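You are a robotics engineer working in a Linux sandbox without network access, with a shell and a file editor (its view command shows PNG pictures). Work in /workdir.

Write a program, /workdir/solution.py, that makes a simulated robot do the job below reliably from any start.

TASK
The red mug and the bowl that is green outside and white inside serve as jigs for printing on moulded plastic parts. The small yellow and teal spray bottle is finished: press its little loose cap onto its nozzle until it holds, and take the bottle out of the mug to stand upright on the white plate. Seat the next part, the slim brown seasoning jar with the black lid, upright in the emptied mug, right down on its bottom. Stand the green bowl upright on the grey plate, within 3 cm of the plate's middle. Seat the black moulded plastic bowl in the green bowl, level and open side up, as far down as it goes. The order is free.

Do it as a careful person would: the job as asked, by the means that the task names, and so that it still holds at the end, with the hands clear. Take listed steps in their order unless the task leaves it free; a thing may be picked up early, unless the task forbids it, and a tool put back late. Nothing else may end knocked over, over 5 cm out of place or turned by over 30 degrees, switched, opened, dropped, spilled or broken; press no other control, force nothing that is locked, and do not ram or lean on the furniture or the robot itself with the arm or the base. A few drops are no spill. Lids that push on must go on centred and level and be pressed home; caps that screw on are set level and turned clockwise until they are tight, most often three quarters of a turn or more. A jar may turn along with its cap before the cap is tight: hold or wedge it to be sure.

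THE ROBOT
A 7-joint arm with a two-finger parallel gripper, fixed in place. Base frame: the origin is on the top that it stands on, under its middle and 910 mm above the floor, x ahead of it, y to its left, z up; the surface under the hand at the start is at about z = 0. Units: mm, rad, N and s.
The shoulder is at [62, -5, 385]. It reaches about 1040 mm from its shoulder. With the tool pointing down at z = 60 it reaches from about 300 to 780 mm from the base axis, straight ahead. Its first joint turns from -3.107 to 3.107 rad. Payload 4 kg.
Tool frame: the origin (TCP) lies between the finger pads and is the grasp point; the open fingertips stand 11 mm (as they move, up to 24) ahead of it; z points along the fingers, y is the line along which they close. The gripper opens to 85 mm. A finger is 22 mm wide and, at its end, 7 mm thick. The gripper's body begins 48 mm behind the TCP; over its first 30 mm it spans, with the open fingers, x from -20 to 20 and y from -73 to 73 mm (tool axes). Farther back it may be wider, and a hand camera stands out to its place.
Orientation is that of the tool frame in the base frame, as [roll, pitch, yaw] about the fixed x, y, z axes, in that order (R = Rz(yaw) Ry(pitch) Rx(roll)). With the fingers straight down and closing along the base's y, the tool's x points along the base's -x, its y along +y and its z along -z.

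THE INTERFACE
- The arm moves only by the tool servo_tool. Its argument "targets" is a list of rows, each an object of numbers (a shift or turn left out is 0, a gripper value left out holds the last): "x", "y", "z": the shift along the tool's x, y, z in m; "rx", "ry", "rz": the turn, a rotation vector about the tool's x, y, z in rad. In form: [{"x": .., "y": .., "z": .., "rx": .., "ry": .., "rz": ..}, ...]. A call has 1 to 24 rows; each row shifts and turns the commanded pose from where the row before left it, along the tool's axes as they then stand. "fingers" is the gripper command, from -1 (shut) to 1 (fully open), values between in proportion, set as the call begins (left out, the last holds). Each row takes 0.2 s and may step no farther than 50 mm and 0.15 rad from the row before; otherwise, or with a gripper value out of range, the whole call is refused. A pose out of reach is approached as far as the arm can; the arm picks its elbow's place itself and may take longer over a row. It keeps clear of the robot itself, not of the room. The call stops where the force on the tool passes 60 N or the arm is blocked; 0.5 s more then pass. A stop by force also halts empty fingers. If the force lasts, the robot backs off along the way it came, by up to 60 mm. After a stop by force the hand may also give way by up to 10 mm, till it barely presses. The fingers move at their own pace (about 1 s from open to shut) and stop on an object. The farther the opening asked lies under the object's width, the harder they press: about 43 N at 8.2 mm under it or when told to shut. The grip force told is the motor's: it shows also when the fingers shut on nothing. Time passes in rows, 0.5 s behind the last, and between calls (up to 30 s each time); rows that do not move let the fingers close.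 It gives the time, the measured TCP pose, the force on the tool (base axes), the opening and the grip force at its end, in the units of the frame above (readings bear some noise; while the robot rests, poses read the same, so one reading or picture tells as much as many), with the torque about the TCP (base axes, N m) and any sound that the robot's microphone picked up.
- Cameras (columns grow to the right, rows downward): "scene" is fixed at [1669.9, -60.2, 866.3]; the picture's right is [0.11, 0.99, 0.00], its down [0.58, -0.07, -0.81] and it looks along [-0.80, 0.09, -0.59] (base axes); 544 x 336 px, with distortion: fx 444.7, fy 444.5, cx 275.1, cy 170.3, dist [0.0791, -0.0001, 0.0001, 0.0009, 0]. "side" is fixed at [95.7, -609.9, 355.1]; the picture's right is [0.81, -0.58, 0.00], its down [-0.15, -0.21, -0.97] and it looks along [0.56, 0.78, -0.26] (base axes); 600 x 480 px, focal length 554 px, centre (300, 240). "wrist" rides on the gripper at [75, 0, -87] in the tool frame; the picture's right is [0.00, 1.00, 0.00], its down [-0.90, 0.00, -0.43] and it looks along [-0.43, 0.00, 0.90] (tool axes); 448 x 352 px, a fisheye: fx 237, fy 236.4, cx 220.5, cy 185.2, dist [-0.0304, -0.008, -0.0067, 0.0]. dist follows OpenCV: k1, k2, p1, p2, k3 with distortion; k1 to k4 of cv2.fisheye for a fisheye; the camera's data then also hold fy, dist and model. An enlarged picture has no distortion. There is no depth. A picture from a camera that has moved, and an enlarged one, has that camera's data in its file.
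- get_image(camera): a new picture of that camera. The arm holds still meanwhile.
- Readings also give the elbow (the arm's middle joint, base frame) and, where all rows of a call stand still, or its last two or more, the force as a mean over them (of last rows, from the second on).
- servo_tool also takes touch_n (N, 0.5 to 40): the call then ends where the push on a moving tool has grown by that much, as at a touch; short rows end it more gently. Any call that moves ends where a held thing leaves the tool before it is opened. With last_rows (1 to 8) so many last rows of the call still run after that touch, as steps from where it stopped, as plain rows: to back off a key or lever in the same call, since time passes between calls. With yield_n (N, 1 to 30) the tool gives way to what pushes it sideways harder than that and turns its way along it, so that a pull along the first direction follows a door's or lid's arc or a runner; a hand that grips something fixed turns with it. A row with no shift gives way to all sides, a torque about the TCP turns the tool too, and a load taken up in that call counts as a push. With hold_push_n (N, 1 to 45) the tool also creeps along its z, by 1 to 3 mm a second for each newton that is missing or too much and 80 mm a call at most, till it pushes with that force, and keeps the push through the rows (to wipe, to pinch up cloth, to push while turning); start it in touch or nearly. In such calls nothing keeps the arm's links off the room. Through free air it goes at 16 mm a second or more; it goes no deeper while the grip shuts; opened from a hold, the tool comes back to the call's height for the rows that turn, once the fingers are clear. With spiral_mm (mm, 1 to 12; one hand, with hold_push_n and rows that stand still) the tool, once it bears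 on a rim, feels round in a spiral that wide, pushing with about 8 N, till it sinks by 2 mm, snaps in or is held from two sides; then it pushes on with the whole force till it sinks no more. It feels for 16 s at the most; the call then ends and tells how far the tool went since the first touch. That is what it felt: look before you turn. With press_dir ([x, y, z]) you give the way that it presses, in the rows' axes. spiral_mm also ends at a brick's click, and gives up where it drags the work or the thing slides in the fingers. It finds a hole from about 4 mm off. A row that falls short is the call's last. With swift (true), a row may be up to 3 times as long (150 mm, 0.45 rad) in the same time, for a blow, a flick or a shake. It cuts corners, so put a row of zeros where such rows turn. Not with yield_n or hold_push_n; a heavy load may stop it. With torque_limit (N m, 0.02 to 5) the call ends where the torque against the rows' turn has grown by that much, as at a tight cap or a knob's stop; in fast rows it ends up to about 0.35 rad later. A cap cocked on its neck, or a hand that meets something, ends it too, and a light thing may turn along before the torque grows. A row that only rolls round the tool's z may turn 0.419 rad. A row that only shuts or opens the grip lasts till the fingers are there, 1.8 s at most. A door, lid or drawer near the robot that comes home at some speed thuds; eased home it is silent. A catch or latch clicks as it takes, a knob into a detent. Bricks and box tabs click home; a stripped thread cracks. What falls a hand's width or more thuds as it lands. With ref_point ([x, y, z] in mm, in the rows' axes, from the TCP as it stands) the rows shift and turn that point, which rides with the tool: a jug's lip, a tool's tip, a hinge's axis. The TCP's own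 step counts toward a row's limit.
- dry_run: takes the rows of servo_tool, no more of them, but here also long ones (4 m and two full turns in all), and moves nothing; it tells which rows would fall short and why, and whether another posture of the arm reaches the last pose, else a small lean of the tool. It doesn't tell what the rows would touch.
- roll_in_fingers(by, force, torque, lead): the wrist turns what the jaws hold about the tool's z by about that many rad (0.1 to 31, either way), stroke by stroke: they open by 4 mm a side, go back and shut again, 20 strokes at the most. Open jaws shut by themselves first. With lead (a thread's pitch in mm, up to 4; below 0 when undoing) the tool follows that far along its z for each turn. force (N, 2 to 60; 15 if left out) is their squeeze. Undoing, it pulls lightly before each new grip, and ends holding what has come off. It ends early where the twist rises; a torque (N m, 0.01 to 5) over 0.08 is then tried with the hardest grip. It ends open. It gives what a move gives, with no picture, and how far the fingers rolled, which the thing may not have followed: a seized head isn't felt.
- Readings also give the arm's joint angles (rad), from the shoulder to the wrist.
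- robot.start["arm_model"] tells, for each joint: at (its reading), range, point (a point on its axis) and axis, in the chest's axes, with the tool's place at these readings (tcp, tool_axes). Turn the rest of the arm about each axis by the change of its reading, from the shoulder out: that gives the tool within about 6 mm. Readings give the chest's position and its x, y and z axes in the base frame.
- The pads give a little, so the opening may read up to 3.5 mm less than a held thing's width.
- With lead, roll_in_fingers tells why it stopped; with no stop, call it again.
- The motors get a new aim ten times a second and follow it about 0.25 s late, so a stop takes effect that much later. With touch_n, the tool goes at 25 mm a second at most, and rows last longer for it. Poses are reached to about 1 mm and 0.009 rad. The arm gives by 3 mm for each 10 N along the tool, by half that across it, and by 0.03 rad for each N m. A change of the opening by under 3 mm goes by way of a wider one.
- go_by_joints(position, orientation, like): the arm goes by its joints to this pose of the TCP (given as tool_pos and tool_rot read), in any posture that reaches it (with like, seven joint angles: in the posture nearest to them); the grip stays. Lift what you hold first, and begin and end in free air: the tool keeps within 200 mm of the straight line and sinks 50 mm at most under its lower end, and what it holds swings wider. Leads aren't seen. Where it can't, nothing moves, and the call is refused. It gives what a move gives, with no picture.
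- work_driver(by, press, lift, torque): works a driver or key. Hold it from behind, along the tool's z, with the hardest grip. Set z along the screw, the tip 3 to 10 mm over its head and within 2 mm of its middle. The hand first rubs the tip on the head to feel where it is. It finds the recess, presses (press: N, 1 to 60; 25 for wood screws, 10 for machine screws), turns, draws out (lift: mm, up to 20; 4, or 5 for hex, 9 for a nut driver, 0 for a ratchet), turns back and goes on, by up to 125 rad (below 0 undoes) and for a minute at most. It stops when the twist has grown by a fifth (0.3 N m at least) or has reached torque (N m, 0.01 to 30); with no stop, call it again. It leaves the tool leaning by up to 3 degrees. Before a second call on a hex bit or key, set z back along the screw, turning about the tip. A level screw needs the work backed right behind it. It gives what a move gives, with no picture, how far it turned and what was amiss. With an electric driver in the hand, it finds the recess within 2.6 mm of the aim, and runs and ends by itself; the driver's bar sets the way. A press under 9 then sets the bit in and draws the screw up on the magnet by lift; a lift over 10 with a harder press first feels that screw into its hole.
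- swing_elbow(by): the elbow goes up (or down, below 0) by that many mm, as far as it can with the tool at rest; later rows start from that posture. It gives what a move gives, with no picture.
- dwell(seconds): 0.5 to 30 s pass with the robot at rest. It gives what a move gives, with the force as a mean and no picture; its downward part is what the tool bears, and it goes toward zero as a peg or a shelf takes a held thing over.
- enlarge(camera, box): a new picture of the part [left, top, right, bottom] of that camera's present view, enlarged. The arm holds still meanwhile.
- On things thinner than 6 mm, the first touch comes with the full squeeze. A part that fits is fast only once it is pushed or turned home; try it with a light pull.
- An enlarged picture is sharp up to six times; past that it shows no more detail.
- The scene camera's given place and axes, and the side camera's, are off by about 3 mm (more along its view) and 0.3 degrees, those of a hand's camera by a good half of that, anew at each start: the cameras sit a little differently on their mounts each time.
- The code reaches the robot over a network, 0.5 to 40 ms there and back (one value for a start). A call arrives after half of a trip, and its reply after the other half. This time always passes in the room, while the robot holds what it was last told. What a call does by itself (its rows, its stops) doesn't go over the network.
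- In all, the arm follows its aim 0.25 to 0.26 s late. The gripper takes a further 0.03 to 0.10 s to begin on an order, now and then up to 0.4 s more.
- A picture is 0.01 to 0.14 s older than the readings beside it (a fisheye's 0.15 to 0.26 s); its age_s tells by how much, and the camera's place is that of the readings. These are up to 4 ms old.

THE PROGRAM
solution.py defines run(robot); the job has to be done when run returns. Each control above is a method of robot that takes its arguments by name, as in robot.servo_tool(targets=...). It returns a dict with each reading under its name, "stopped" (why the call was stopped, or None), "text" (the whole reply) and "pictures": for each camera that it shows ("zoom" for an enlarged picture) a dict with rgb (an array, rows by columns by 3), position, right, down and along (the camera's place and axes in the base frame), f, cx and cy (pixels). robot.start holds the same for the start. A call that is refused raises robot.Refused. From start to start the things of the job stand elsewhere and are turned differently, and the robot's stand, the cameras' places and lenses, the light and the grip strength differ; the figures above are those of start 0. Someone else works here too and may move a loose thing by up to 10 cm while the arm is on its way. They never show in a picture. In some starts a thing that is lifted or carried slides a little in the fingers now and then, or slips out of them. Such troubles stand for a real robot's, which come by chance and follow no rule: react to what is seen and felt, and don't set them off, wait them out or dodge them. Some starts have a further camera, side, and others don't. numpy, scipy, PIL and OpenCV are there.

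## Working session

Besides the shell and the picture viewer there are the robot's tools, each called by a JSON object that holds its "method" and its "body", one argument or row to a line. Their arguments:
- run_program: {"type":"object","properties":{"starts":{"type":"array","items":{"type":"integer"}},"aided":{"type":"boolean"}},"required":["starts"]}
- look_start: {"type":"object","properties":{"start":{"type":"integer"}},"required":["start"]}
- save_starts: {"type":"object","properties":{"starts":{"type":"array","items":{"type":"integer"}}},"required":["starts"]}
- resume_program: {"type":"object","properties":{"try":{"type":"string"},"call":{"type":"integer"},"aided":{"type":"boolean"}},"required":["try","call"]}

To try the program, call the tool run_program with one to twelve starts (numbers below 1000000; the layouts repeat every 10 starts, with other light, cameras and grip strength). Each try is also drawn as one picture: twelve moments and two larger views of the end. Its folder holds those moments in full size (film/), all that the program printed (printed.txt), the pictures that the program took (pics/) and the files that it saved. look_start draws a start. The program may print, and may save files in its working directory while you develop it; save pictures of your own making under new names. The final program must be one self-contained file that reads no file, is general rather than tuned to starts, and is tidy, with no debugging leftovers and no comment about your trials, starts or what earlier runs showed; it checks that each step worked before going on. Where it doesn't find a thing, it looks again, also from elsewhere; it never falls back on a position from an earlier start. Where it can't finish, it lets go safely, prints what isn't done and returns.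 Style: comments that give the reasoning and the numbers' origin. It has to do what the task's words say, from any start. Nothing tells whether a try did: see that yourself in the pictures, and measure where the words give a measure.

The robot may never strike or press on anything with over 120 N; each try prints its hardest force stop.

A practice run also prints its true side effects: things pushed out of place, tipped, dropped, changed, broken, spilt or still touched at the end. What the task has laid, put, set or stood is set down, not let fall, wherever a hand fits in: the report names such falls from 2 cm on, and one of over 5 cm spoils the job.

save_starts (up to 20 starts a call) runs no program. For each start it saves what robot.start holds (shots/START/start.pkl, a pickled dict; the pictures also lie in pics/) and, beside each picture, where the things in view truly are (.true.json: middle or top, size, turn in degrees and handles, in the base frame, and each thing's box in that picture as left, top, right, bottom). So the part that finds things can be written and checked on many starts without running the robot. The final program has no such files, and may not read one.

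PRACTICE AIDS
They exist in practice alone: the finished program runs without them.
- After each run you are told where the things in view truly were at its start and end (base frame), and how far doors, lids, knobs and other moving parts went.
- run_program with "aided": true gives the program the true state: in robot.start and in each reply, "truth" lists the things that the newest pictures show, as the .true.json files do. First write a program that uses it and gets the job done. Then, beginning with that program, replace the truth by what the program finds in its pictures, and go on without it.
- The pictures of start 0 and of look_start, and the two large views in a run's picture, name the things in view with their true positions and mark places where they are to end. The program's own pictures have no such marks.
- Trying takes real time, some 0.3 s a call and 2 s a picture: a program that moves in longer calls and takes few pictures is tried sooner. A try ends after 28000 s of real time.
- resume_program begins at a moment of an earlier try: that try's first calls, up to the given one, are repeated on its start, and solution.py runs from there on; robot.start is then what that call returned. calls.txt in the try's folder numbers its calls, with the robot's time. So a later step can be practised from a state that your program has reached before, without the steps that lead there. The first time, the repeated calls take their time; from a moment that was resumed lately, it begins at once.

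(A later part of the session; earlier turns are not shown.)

View /workdir/pics/m_scene.png

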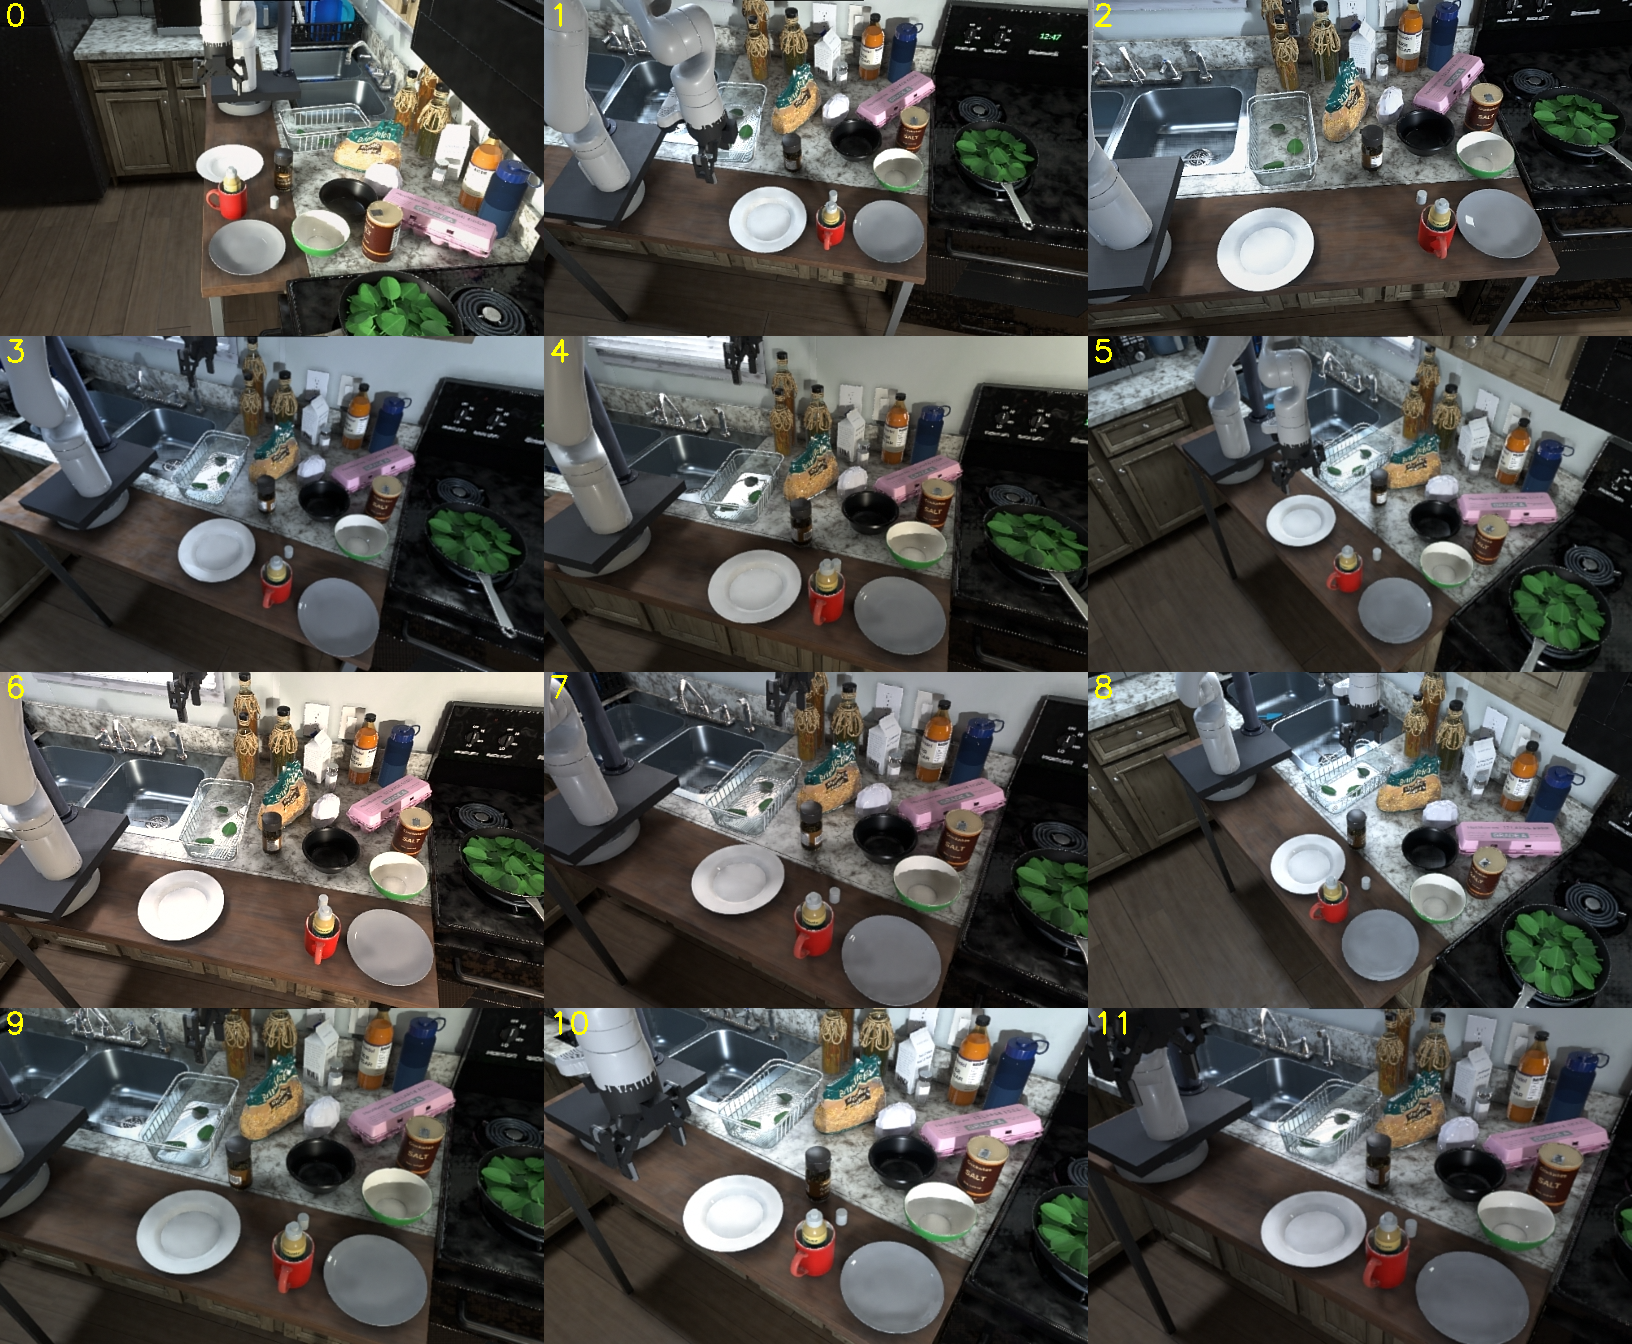

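View /workdir/pics/m_wrist.png

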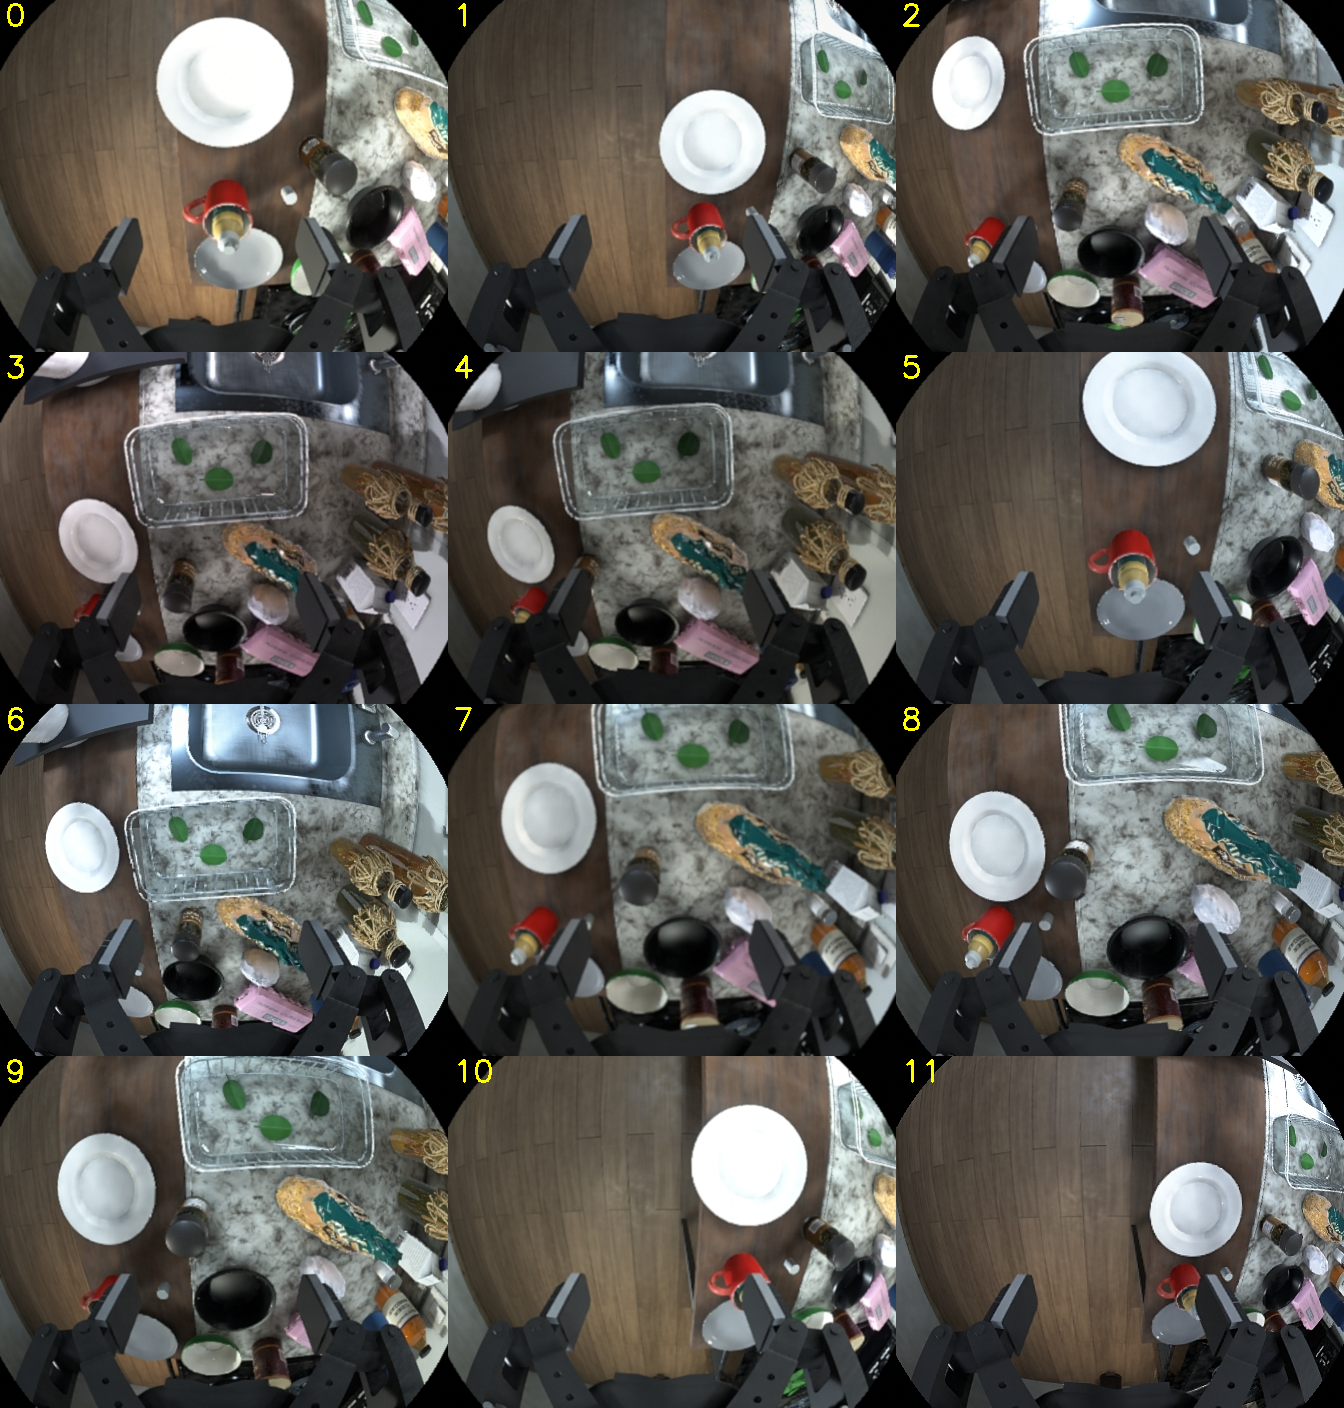

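View /workdir/pics/m_side.png

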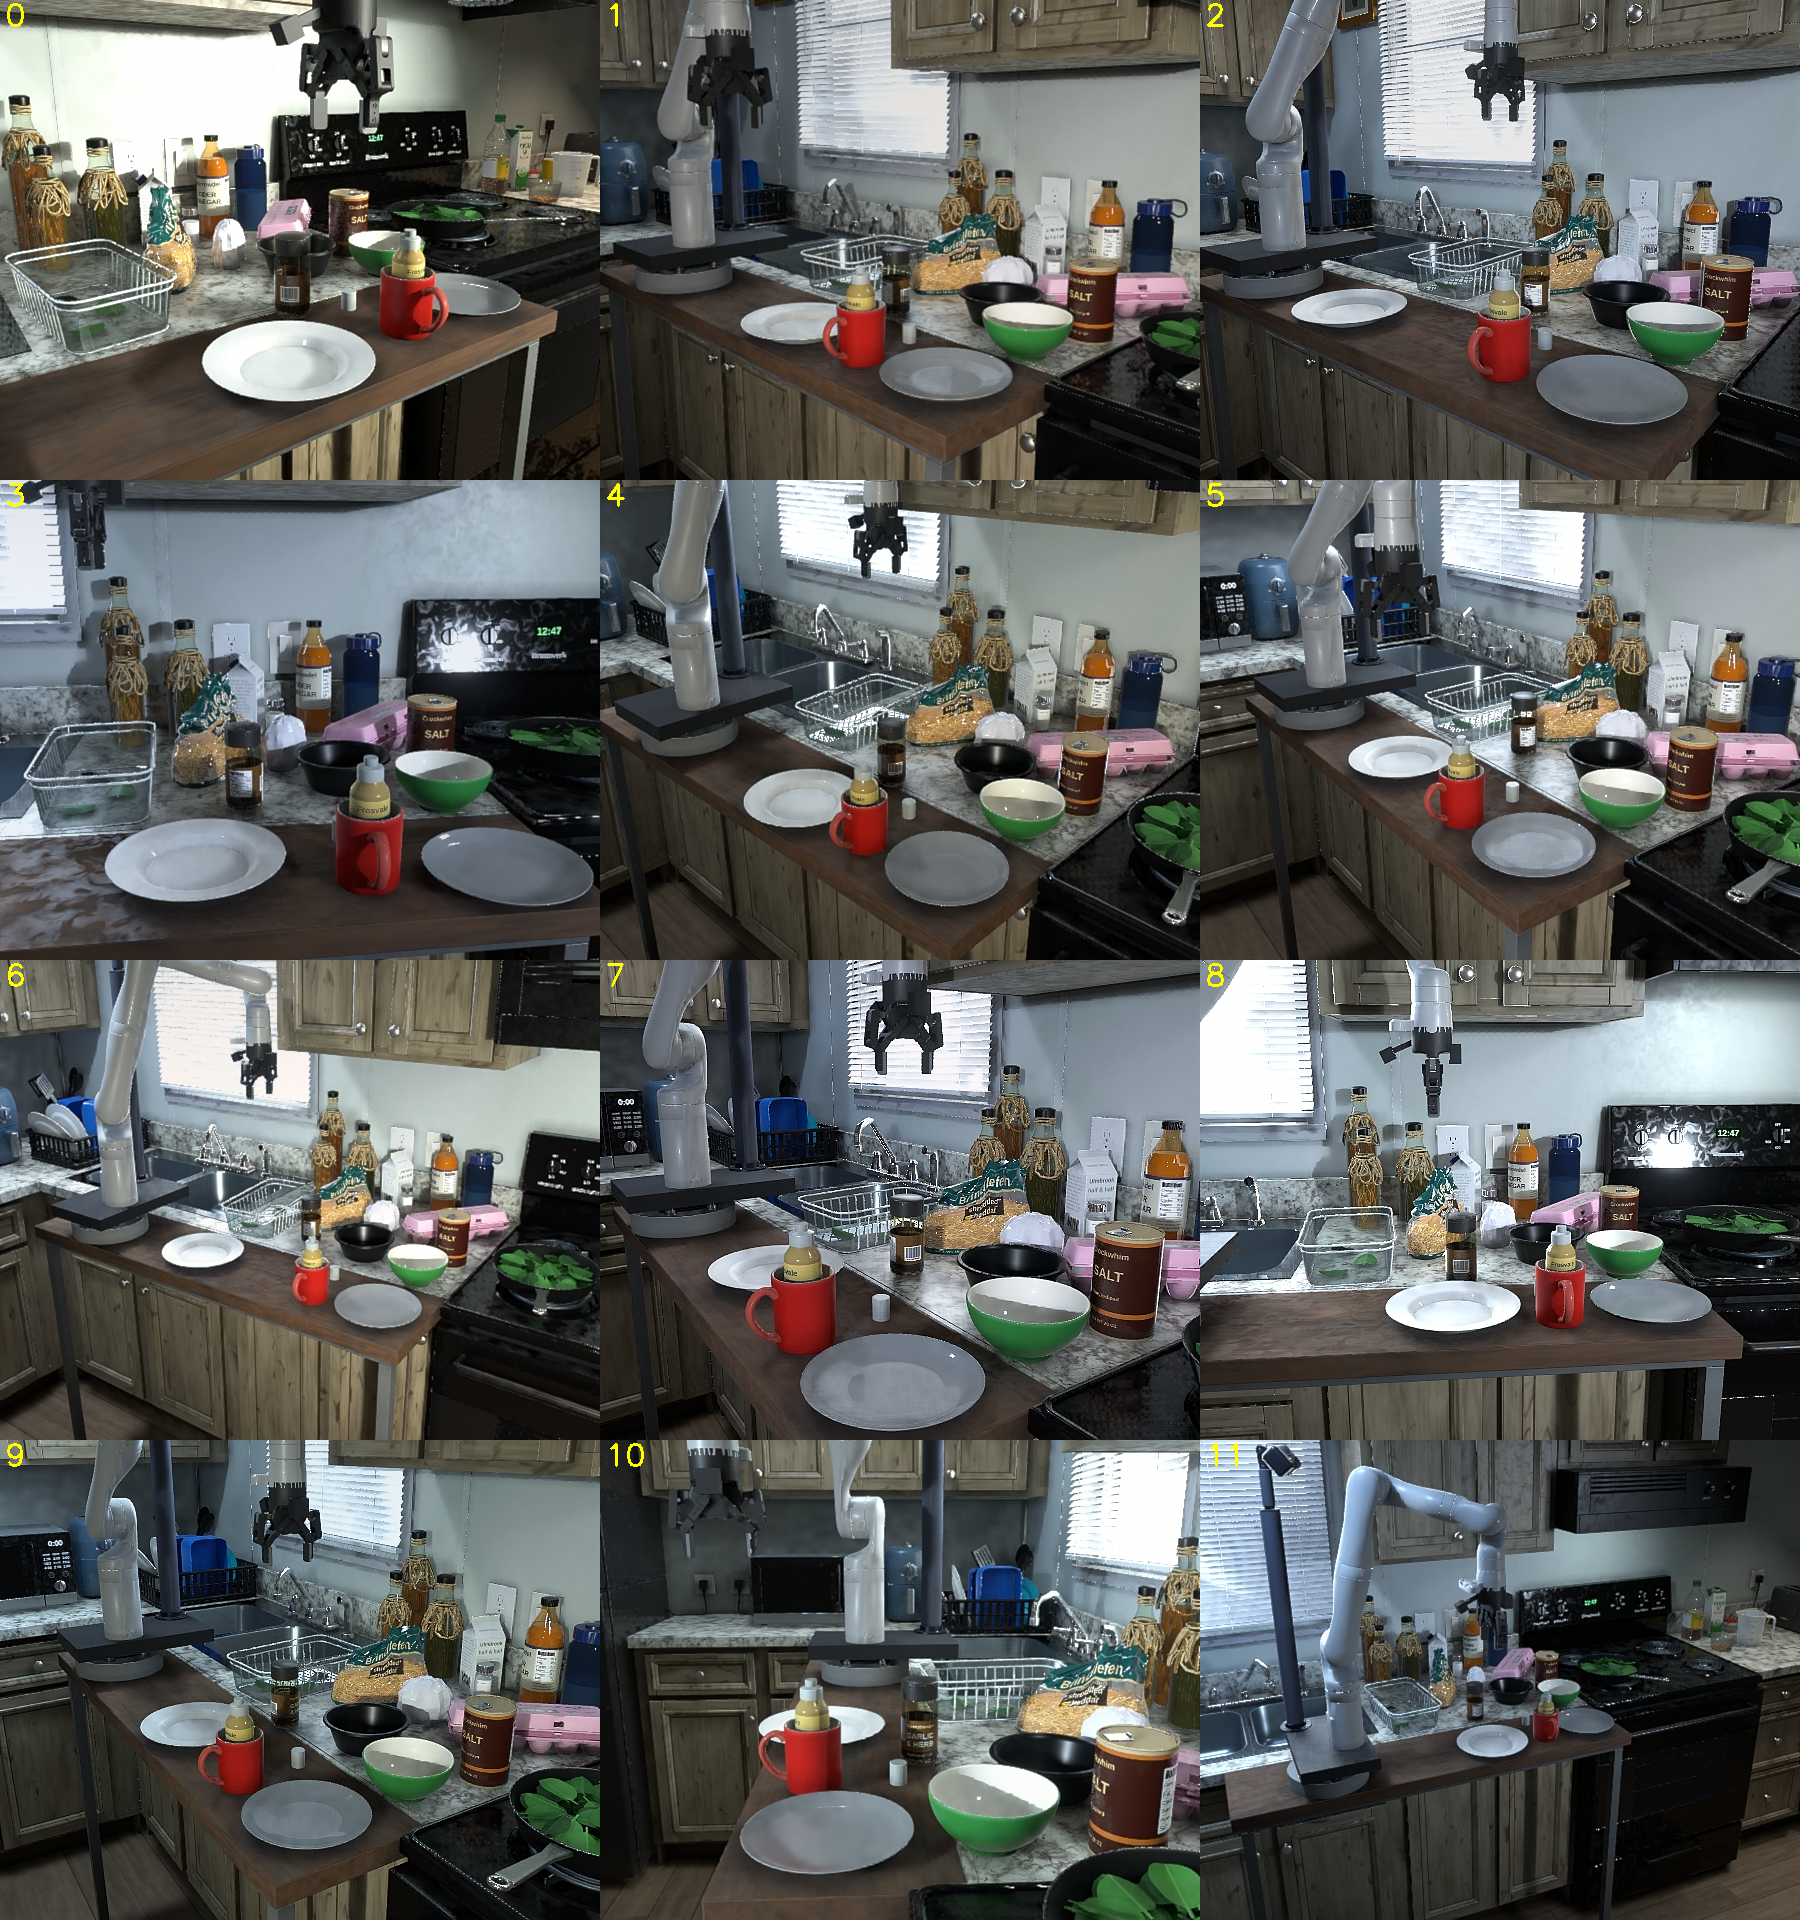

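```bash
mkdir -p /workdir/dev && cd /workdir/dev && cat > lib0.py <<'EOF'
import numpy as np, cv2, pickle
from scipy.spatial.transform import Rotation as Rot

def project(pic, P):
    P = np.asarray(P, float)
    d = P - pic['position']
    x, y, z = d @ pic['right'], d @ pic['down'], d @ pic['along']
    model = pic.get('model'); k = pic.get('dist')
    if model == 'fisheye':
        r = np.hypot(x, y) + 1e-9
        t = np.arctan2(r, z); t2 = t*t
        s = t*(1+t2*(k[0]+t2*(k[1]+t2*(k[2]+t2*k[3]))))/r
        a, b = x*s, y*s
    else:
        a, b = x/z, y/z
        if k is not None:
            r2 = a*a+b*b
            g = 1+r2*(k[0]+r2*(k[1]+r2*k[4]))
            a, b = a*g+2*k[2]*a*b+k[3]*(r2+2*a*a), b*g+k[2]*(r2+2*b*b)+2*k[3]*a*b
    return np.stack([pic['cx']+pic['f']*a, pic['cy']+pic.get('fy', pic['f'])*b], -1)

def down_R(yaw=0., lean=0., lean_az=None):
    """tool down, camera looking along azimuth yaw; leaned so that fingers point toward lean_az"""
    R = Rot.from_euler('z', yaw).as_matrix() @ np.diag([-1., 1, -1])
    if lean_az is None: lean_az = yaw
    ax = np.array([np.sin(lean_az), -np.cos(lean_az), 0])
    return Rot.from_rotvec(ax*lean).as_matrix() @ R

class Arm:
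    def __init__(s, robot):
        s.r = robot; s.take(robot.start); s.n = 0; s.log = []
    def take(s, rep):
        s.rep = rep
        s.p = np.array(rep['tool_pos'], float); s.R = Rot.from_euler('xyz', rep['tool_rot']).as_matrix()
        s.f = np.array(rep['ft_force']); s.w = rep['gripper_width']
        return rep
    def rows(s, p, R, step=45., turn=0.14):
        rv = Rot.from_matrix(s.R.T @ R).as_rotvec()
        d = np.asarray(p, float) - s.p
        n = int(max(1, np.ceil(np.linalg.norm(d)/step), np.ceil(np.linalg.norm(rv)/turn)))
        out = []; Rc = s.R; dR = Rot.from_rotvec(rv/n).as_matrix()
        for i in range(n):
            t = Rc.T @ d/n/1000
            out.append(dict(x=float(t[0]), y=float(t[1]), z=float(t[2]), rx=float(rv[0]/n), ry=float(rv[1]/n), rz=float(rv[2]/n)))
            Rc = Rc @ dR
        return out
    def move(s, p, R=None, step=45., **kw):
        if R is None: R = s.R
        rows = s.rows(p, R, step)
        for i in range(0, len(rows), 24):
            rep = s.take(s.r.servo_tool(targets=rows[i:i+24], **kw))
            if rep['stopped']: break
        e = s.p-p
        print('move', np.round(p,1), 'err', np.round(e,1), 'rot', np.round(Rot.from_matrix(s.R@R.T).as_rotvec(),3), 'F', s.f, 'T', rep['torque'], 'w', s.w, rep['grasp_force'], rep['stopped'], list(rep['pictures']), 'q', rep['joint angles'])
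        return rep
    def grip(s, width):
        rep = s.take(s.r.servo_tool(targets=[{}], fingers=float(np.clip(width/42.5-1, -1, 1))))
        print('grip', width, s.w, rep['grasp_force'], s.f, rep['torque'], s.p)
        return rep
    def keep(s, pic, name):
        pic = dict(pic); pic['tool_p'] = s.p; pic['tool_R'] = s.R; pic['w'] = s.w
        pickle.dump(pic, open(f'{name}.pkl', 'wb'))
        return pic
    def look(s, name, cam='wrist'):
        rep = s.r.get_image(camera=cam)
        return s.keep(rep['pictures'][cam], name)
    def zoom(s, name, base, P, size, cam='wrist'):
        c = project(base, P); dist = np.linalg.norm(np.asarray(P)-base['position'])
        h = size/2/dist*base['f']
        H, W = base['rgb'].shape[:2]
        box = [max(0,c[0]-h), max(0,c[1]-h), min(W,c[0]+h), min(H,c[1]+h)]
        rep = s.r.enlarge(camera=cam, box=[int(round(b)) for b in box])
        z = rep['pictures']['zoom']
        print('zoom', name, np.round(box), z['rgb'].shape, {k:v for k,v in z.items() if k!='rgb'})
        return s.keep(z, name)
def truth(rep):
    t = rep['truth']
    if isinstance(t, dict): t = t.get('things', t)
    return {x['name']: x for x in t}
EOF
cat > e1.py <<'EOF'
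def run(robot):
    a = Arm(robot)
    print(type(robot.start['truth']), str(robot.start['truth'])[:300])
    T = truth(robot.start)
    side = robot.start['pictures']['side']
    for n, sz in [('throat spray bottle', 190), ('lid', 70), ('seasoning jar', 170), ('cereal bowl', 190), ('black plastic bowl', 190), ('side plate', 240), ('small serving plate', 250)]:
        a.zoom('s_'+n.replace(' ', '_'), side, T[n]['centre'], sz, 'side')
    b = np.array(T['throat spray bottle']['centre'])
    a.zoom('s_nozzle', side, b+[0,0,55], 80, 'side')
    rep = a.move([560, 50, 300], down_R()); print(rep['text'])
    w = a.look('w0')
    a.move([640, -70, 220], down_R())
    w = a.look('w1')
    a.zoom('w1z', w, b+[0,0,55], 80)
    a.move([660, 50, 150], down_R())
    w = a.look('w2')
    a.zoom('w2z', w, T['lid']['centre'], 80)
    a.move([660, 50, 250], down_R())
    a.move([700, 200, 260], down_R(0.3))
    w = a.look('w3')
    a.zoom('w3z', w, T['black plastic bowl']['centre'], 200)
    a.zoom('w3y', w, T['cereal bowl']['centre'], 200)
EOF
cat lib0.py e1.py > ../solution.py
```

```text
(no output)
```

{"method": "run_program", "body": {
  "starts": [10],
  "aided": true
}}

```text
start 10: the program ran to its end; ended at 12 s after 21 calls; force stops 0; side effects: none; picture: runs/002_start10/film.png
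truly, at the start (base frame, mm): throat spray bottle middle [680.0, -70.0, 83.0], turned 0.0 degrees; small serving plate middle [464.0, -74.0, 13.0], turned 4.0 degrees; seasoning jar middle [582.0, 88.0, 63.0], turned 87.0 degrees; mug middle [680.0, -88.0, 48.0], turned -90.0 degrees; cereal bowl middle [850.0, 150.0, 34.0], turned 0.0 degrees; side plate middle [840.0, -40.0, 10.0], turned 0.0 degrees; black plastic bowl middle [712.0, 257.0, 30.0], turned 0.0 degrees; seasoning jar flip lid middle [582.0, 88.0, 130.0], turned to -0.0 degrees (shut 0.0, open 150.0); lid middle [670.0, 50.0, 16.0], turned 0.0 degrees
truly, at the end (base frame, mm): throat spray bottle middle [680.0, -70.0, 83.0], turned 0.0 degrees; small serving plate middle [464.0, -74.0, 13.0], turned 4.0 degrees; seasoning jar middle [582.0, 88.0, 63.0], turned 87.0 degrees; mug middle [680.0, -88.0, 48.0], turned -90.0 degrees; cereal bowl middle [850.0, 150.0, 34.0], turned 0.0 degrees; side plate middle [840.0, -40.0, 10.0], turned 0.0 degrees; black plastic bowl middle [712.0, 257.0, 30.0], turned 0.0 degrees; seasoning jar flip lid middle [582.0, 88.0, 130.0], turned to -0.0 degrees (shut 0.0, open 150.0); salt canister spout middle [880.0, 279.0, 137.0], turned to -0.0 degrees (shut 0.0, open 60.0); lid middle [670.0, 50.0, 16.0], turned 0.0 degrees; salt canister middle [880.0, 300.0, 69.0], turned 0.0 degrees; crumpled clear bag middle [628.0, 387.0, 41.0]; egg middle [762.0, 428.0, 35.0], turned 1.0 degrees; bag of shredded cheese middle [494.0, 388.0, 54.0]; egg carton lid middle [824.0, 469.0, 69.0], turned to 6.9 degrees (shut 0.0, open 165.0); egg carton middle [826.0, 467.0, 20.0], turned 50.0 degrees
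truly, parts that move: seasoning jar flip lid turns from 0 (shut) to 150 (open) degrees: -0 at the start, -0 to -0 on the way, -0 at the end; salt canister spout turns from 0 (shut) to 60 (open) degrees: -0 at the start, -0 to -0 on the way, -0 at the end; egg carton lid turns from 0 (shut) to 165 (open) degrees: 6.9 at the start, 6.9 to 6.9 on the way, 6.9 at the end
0.2371]), 'f': 5116.7, 'cx': 1036.8, 'cy': 109.5, 'age_s': 0.096}
move [560  50 300] err [-0.1 -1.5 -1.6] rot [-0.001  0.    -0.001] F [0.7 0.  0.1] T [0.01, 0.01, -0.01] w 85.3 0.0 None [] q [0.412, 0.576, 0.518, 1.487, -0.298, 1.157, -2.985]
t: 3.1
tool_pos: [559.9, 48.5, 298.4]
tool_rot: [-3.141, 0.0, 3.141]
ft_force: [0.7, 0.0, 0.1]
torque: [0.01, 0.01, -0.01]
gripper_width: 85.3
grasp_force: 0.0
joint angles: [0.412, 0.576, 0.518, 1.487, -0.298, 1.157, -2.985]
elbow: [272.4, 84.9, 737.1]
joints allow a turn about the tool's z of: [0.698, -6.283]
chest position: [-0.2, 0.0, 384.8]
chest axes: [[1.0, 0.0, 0.0], [0.0, 1.0, 0.0], [0.0, 0.0, 1.0]]
move [640 -70 220] err [-1.1  2.4  0.9] rot [-0.001  0.    -0.001] F [-0.2  1.  -0.3] T [0.03, 0.01, 0.0] w 85.3 0.1 None [] q [0.124, 0.838, 0.483, 1.257, -0.389, 1.138, -2.758]
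zoom w1z [171. 176. 264. 268.] (448, 448, 3) {'position': array([564.2, -67.7, 307.6]), 'right': array([-1.1e-03,  1.0e+00,  4.0e-04]), 'down': array([9.029e-01, 7.000e-04, 4.299e-01]), 'along': array([ 4.299e-01,  8.000e-04, -9.029e-01]), 'f': 1073.1, 'cx': 238.5, 'cy': 44.8, 'age_s': 0.164}
move [660  50 150] err [ 1.4 -0.2  0.3] rot [-0.001  0.    -0.001] F [0.  0.5 0.3] T [0.02, -0.02, 0.02] w 85.3 0.0 None [] q [0.305, 0.972, 0.468, 1.22, -0.445, 1.047, -2.936]
zoom w2z [180. 125. 261. 205.] (448, 448, 3) {'position': array([586.8,  49.8, 237.3]), 'right': array([-6.e-04,  1.e+00,  8.e-04]), 'down': array([9.030e-01, 2.000e-04, 4.296e-01]), 'along': array([ 4.296e-01,  9.000e-04, -9.030e-01]), 'f': 1266.9, 'cx': 223.8, 'cy': 336.9, 'age_s': 0.188}
move [660  50 250] err [-0.9 -0.9  0.3] rot [-0.001  0.    -0.001] F [0.2 0.1 0.1] T [0.01, 0.0, -0.02] w 85.3 0.0 None [] q [0.316, 0.85, 0.513, 1.131, -0.398, 1.255, -2.972]
move [700 200 260] err [ 1.  -0.1  1.8] rot [ 0.007 -0.002  0.001] F [ 0.3  0.3 -0.2] T [0.02, 0.02, -0.01] w 85.3 0.0 None [] q [0.426, 1.03, 0.447, 0.674, -0.387, 1.489, -2.991]
zoom w3z [185.  83. 326. 223.] (448, 448, 3) {'position': array([629.5, 177.3, 348.2]), 'right': array([-0.297 ,  0.9549,  0.0062]), 'down': array([0.8618, 0.2652, 0.4323]), 'along': array([ 0.4111,  0.1338, -0.9018]), 'f': 654.5, 'cx': 106.2, 'cy': 332.6, 'age_s': 0.189}
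zoom w3y [101. 153. 224. 276.] (448, 448, 3) {'position': array([629.5, 177.3, 348.1]), 'right': array([-0.297 ,  0.9549,  0.0063]), 'down': array([0.8619, 0.2652, 0.4323]), 'along': array([ 0.411 ,  0.1338, -0.9018]), 'f': 732.7, 'cx': 436.5, 'cy': 113.0, 'age_s': 0.186}
```

```bash
cd /workdir; ls runs/002_start10 runs/002_start10/*/; cat runs/002_start10/calls.txt | head -30; cut -c1-330 runs/002_start10/printed.txt | head -12
cat > dev/mont.py <<'EOF'
import sys,pickle,cv2,numpy as np,os
def load(f):
    if f.endswith('.pkl'): return pickle.load(open(f,'rb'))['rgb'][...,::-1].copy()
    return cv2.imread(f)
def mont(ims,out,cols=3,size=448,labels=None):
    o=[]
    for i,im in enumerate(ims):
        s=size/max(im.shape[:2]); im=cv2.resize(im,None,fx=s,fy=s,interpolation=cv2.INTER_AREA if s<1 else cv2.INTER_CUBIC)
        if labels: cv2.putText(im,labels[i],(3,14),0,0.45,(0,255,255),1)
        o.append(im)
    H=max(i.shape[0] for i in o); W=max(i.shape[1] for i in o)
    o=[np.pad(i,((0,H-i.shape[0]),(0,W-i.shape[1]),(0,0))) for i in o]
    while len(o)%cols: o.append(o[0]*0)
    cv2.imwrite(out,np.vstack([np.hstack(o[i:i+cols]) for i in range(0,len(o),cols)]))
if __name__=='__main__':
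    fs=sys.argv[4:]
    mont([load(f) for f in fs],sys.argv[1],int(sys.argv[2]),int(sys.argv[3]),[os.path.basename(f)[:-4] for f in fs])
EOF
d=$(dirname $(find runs/002_start10 -name w0.pkl)); python3 dev/mont.py pics/a.png 4 480 $d/s_*.pkl; python3 dev/mont.py pics/b.png 4 448 $d/w*.pkl
```

```text
runs/002_start10:
calls.txt
film
film.png
pics
printed.txt
s_black_plastic_bowl.pkl
s_cereal_bowl.pkl
s_lid.pkl
s_nozzle.pkl
s_seasoning_jar.pkl
s_side_plate.pkl
s_small_serving_plate.pkl
s_throat_spray_bottle.pkl
solution.py
w0.pkl
w1.pkl
w1z.pkl
w2.pkl
w2z.pkl
w3.pkl
w3y.pkl
w3z.pkl

runs/002_start10/film/:
00_0s.png
01_0s.png
02_5s.png
03_5s.png
04_5s.png
05_5s.png
06_11s.png
07_11s.png
08_11s.png
09_11s.png
10_12s.png
11_12s.png

runs/002_start10/pics/:
000_scene.json
000_scene.png
000_side.json
000_side.png
000_wrist.json
000_wrist.png
001_zoom.json
001_zoom.png
002_zoom.json
002_zoom.png
003_zoom.json
003_zoom.png
004_zoom.json
004_zoom.png
005_zoom.json
005_zoom.png
006_zoom.json
006_zoom.png
007_zoom.json
007_zoom.png
008_zoom.json
008_zoom.png
010_wrist.json
010_wrist.png
013_wrist.json
013_wrist.png
014_zoom.json
014_zoom.png
016_wrist.json
016_wrist.png
017_zoom.json
017_zoom.png
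021_wrist.json
021_wrist.png
022_zoom.json
022_zoom.png
023_zoom.json
023_zoom.png
1 0.1 s enlarge
2 0.1 s enlarge
3 0.1 s enlarge
4 0.2 s enlarge
5 0.2 s enlarge
6 0.3 s enlarge
7 0.3 s enlarge
8 0.4 s enlarge
9 3.1 s servo_tool
10 3.1 s get_image
11 5.2 s servo_tool
12 5.2 s get_image
13 5.2 s enlarge
14 7.3 s servo_tool
15 7.3 s get_image
16 7.4 s enlarge
17 9.3 s servo_tool
18 11.5 s servo_tool
19 11.5 s get_image
20 11.5 s enlarge
21 11.6 s enlarge
<class 'list'> [{'name': 'throat spray bottle', 'centre': [680.0, -70.0, 83.0], 'size': [48.0, 48.0, 152.0], 'yaw': 0.0, 'tilt': 0, 'foot_top_z': [7.0, 159.0]}, {'name': 'small serving plate', 'centre': [464.0, -74.0, 13.0], 'size': [220.0, 217.0, 25.0], 'yaw': 4.0, 'tilt': 0, 'foot_top_z': [0.0, 25.0]}, {'name': 
zoom s_throat_spray_bottle [147. 226. 281. 360.] (480, 600, 3) {'position': array([1493.9,   11.5,  357. ]), 'right': array([0.0485, 0.9988, 0.    ]), 'down': array([ 0.2368, -0.0115, -0.9715]), 'along': array([-0.9703,  0.0471, -0.2371]), 'f': 2176.5, 'cx': 608.1, 'cy': 50.1, 'age_s': 0.073}
zoom s_lid [275. 310. 323. 357.] (480, 600, 3) {'position': array([1493.9,   11.5,  357. ]), 'right': array([0.0485, 0.9988, 0.    ]), 'down': array([ 0.2368, -0.0115, -0.9715]), 'along': array([-0.9703,  0.0471, -0.2371]), 'f': 6205.4, 'cx': 310.2, 'cy': -714.9, 'age_s': 0.066}
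zoom s_seasoning_jar [267. 230. 374. 337.] (480, 600, 3) {'position': array([1493.9,   11.5,  357. ]), 'right': array([0.0485, 0.9988, 0.    ]), 'down': array([ 0.2368, -0.0115, -0.9715]), 'along': array([-0.9703,  0.0471, -0.2371]), 'f': 2725.7, 'cx': 208.0, 'cy': 44.9, 'age_s': 0.086}
zoom s_cereal_bowl [313. 298. 471. 456.] (480, 600, 3) {'position': array([1493.9,   11.5,  357. ]), 'right': array([0.0485, 0.9988, 0.    ]), 'down': array([ 0.2368, -0.0115, -0.9715]), 'along': array([-0.9703,  0.0471, -0.2371]), 'f': 1845.9, 'cx': 20.5, 'cy': -176.2, 'age_s': 0.069}
zoom s_black_plastic_bowl [383. 268. 514. 398.] (480, 600, 3) {'position': array([1493.9,   11.5,  357. ]), 'right': array([0.0485, 0.9988, 0.    ]), 'down': array([ 0.2368, -0.0115, -0.9715]), 'along': array([-0.9703,  0.0471, -0.2371]), 'f': 2243.5, 'cx': -248.3, 'cy': -103.4, 'age_s': 0.109}
zoom s_side_plate [131. 297. 328. 480.] (480, 600, 3) {'position': array([1493.9,   11.5,  357. ]), 'right': array([0.0485, 0.9988, 0.    ]), 'down': array([ 0.2368, -0.0115, -0.9715]), 'along': array([-0.9703,  0.0471, -0.2371]), 'f': 1593.7, 'cx': 484.9, 'cy': -149.5, 'age_s': 0.093}
zoom s_small_serving_plate [154. 222. 293. 361.] (480, 600, 3) {'position': array([1493.9,   11.5,  357. ]), 'right': array([0.0485, 0.9988, 0.    ]), 'down': array([ 0.2368, -0.0115, -0.9715]), 'along': array([-0.9703,  0.0471, -0.2371]), 'f': 2098.2, 'cx': 564.2, 'cy': 62.2, 'age_s': 0.113}
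zoom s_nozzle [184. 227. 241. 284.] (480, 600, 3) {'position': array([1493.9,   11.5,  357. ]), 'right': array([0.0485, 0.9988, 0.    ]), 'down': array([ 0.2368, -0.0115, -0.9715]), 'along': array([-0.9703,  0.0471, -0.2371]), 'f': 5116.7, 'cx': 1036.8, 'cy': 109.5, 'age_s': 0.096}
move [560  50 300] err [-0.1 -1.5 -1.6] rot [-0.001  0.    -0.001] F [0.7 0.  0.1] T [0.01, 0.01, -0.01] w 85.3 0.0 None [] q [0.412, 0.576, 0.518, 1.487, -0.298, 1.157, -2.985]
t: 3.1
tool_pos: [559.9, 48.5, 298.4]
```

View /workdir/pics/a.png

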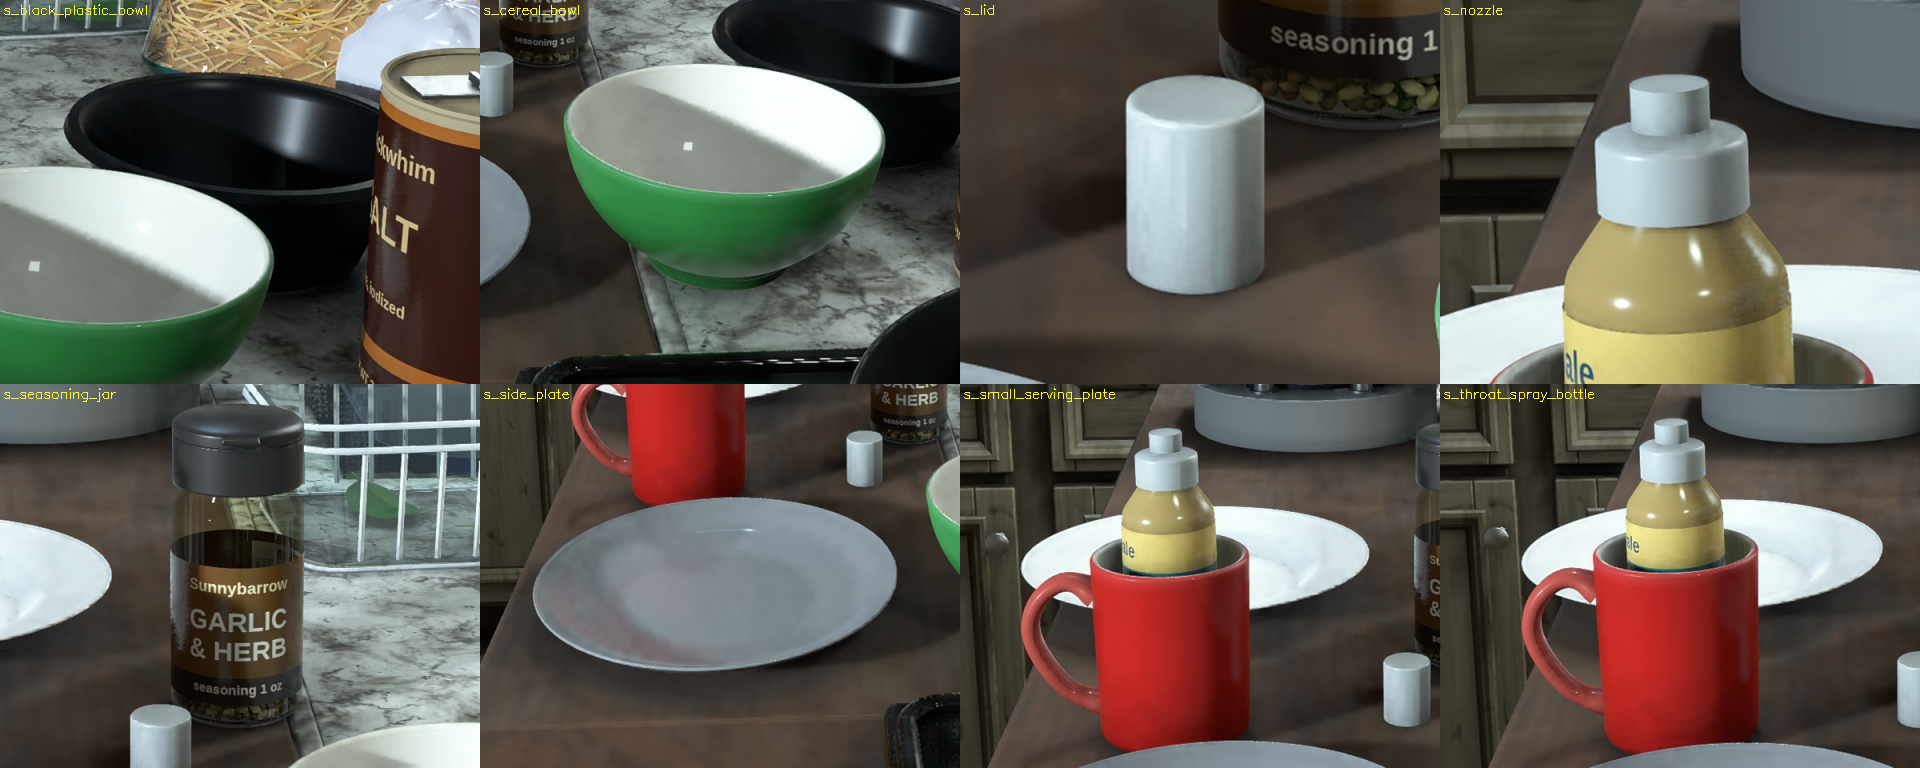

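View /workdir/pics/b.png

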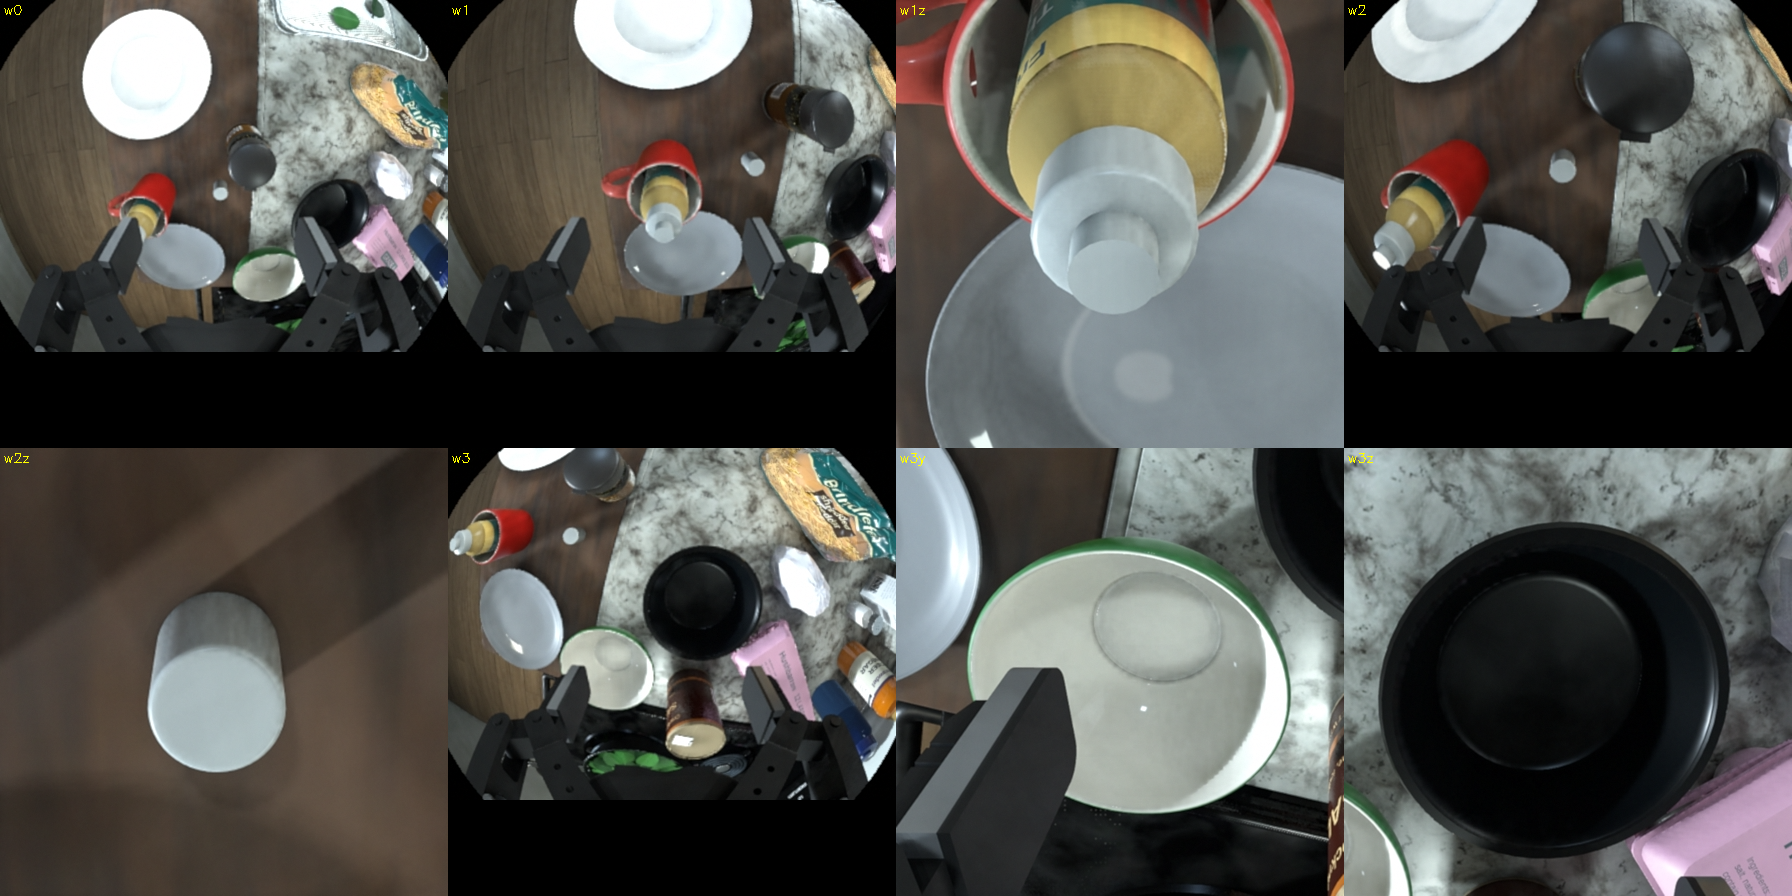

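```bash
cd /workdir/dev; cat > prof.py <<'EOF'
from lib0 import *
from mont import mont
def vert(pic, c, half, z0, z1, s):
    c=np.array([c[0],c[1],0.]); d=c-pic['position']; d[2]=0; d/=np.linalg.norm(d); r=np.array([d[1],-d[0],0])
    u=np.arange(-half,half,1/s); z=np.arange(z1,z0,-1/s)
    P=c+u[None,:,None]*r+z[:,None,None]*np.array([0,0,1.])
    m=project(pic,P).astype(np.float32)
    im=cv2.remap(pic['rgb'],m[...,0],m[...,1],cv2.INTER_CUBIC)[...,::-1].copy()
    for k in range(int(np.ceil(z0/10))*10,int(z1),10):
        y=int((z1-k)*s); cv2.line(im,(0,y),(im.shape[1],y),(255,255,0),1) if 0 else None
        cv2.putText(im,str(k),(0,y+4),0,0.4,(0,255,255),1)
        for j in range(-int(half/10)*10,int(half),10): cv2.circle(im,(int((j+half)*s),y),1,(255,0,255) if j else (0,255,255),-1)
    return im
if __name__=='__main__':
    L=lambda n: pickle.load(open(f'../runs/002_start10/{n}.pkl','rb'))
    ims=[vert(L('s_nozzle'),(680,-70),40,90,170,8),vert(L('s_seasoning_jar'),(582,88),40,70,150,8),vert(L('s_cereal_bowl'),(850,150),80,-40,120,4)]
    mont(ims,'../pics/a.png',3,640)
EOF
python3 prof.py
cat > kin.py <<'EOF'
from lib0 import *
st=pickle.load(open('../shots/0/start.pkl','rb')); M=st['arm_model']
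def fk(q):
    R=np.array(M['tool_axes']).T; p=np.array(M['tcp'],float)
    for i in range(6,-1,-1):
        Q=Rot.from_rotvec(np.array(M['axis'][i])*(q[i]-M['at'][i])).as_matrix(); c=np.array(M['point'][i])
        p=c+Q@(p-c); R=Q@R
    return p+np.array(st['chest position']),R
if __name__=='__main__':
    for q in ([0]*7,[0,0.6,0,1.3,0,1.24,0],[0,0.6,0,1.3,0,1.24,1.57],[0,1.2,0,0.035,0,np.pi-1.235,0],[0,1.57,0,0.035,0,np.pi-1.605,0]):
        p,R=fk(q); print(q,p.round(1),R.round(2).tolist())
EOF
python3 kin.py
```

```text
[0, 0, 0, 0, 0, 0, 0] [  59.9    1.5 1429.4] [[-1.0, -0.0, -0.0], [0.0, -1.0, 0.0], [-0.0, 0.0, 1.0]]
[0, 0.6, 0, 1.3, 0, 1.24, 0] [595.5   1.4 320.9] [[1.0, -0.0, 0.0], [-0.0, -1.0, -0.0], [0.0, 0.0, -1.0]]
[0, 0.6, 0, 1.3, 0, 1.24, 1.57] [595.6   1.5 320.9] [[0.0, 1.0, 0.0], [1.0, -0.0, -0.0], [-0.0, 0.0, -1.0]]
[0, 1.2, 0, 0.035, 0, 1.906592653589793, 0] [749.    1.4 331.3] [[1.0, 0.0, -0.0], [0.0, -1.0, -0.0], [-0.0, 0.0, -1.0]]
[0, 1.57, 0, 0.035, 0, 1.5365926535897931, 0] [794.9   1.4  64.8] [[1.0, -0.0, -0.0], [-0.0, -1.0, -0.0], [-0.0, 0.0, -1.0]]
```

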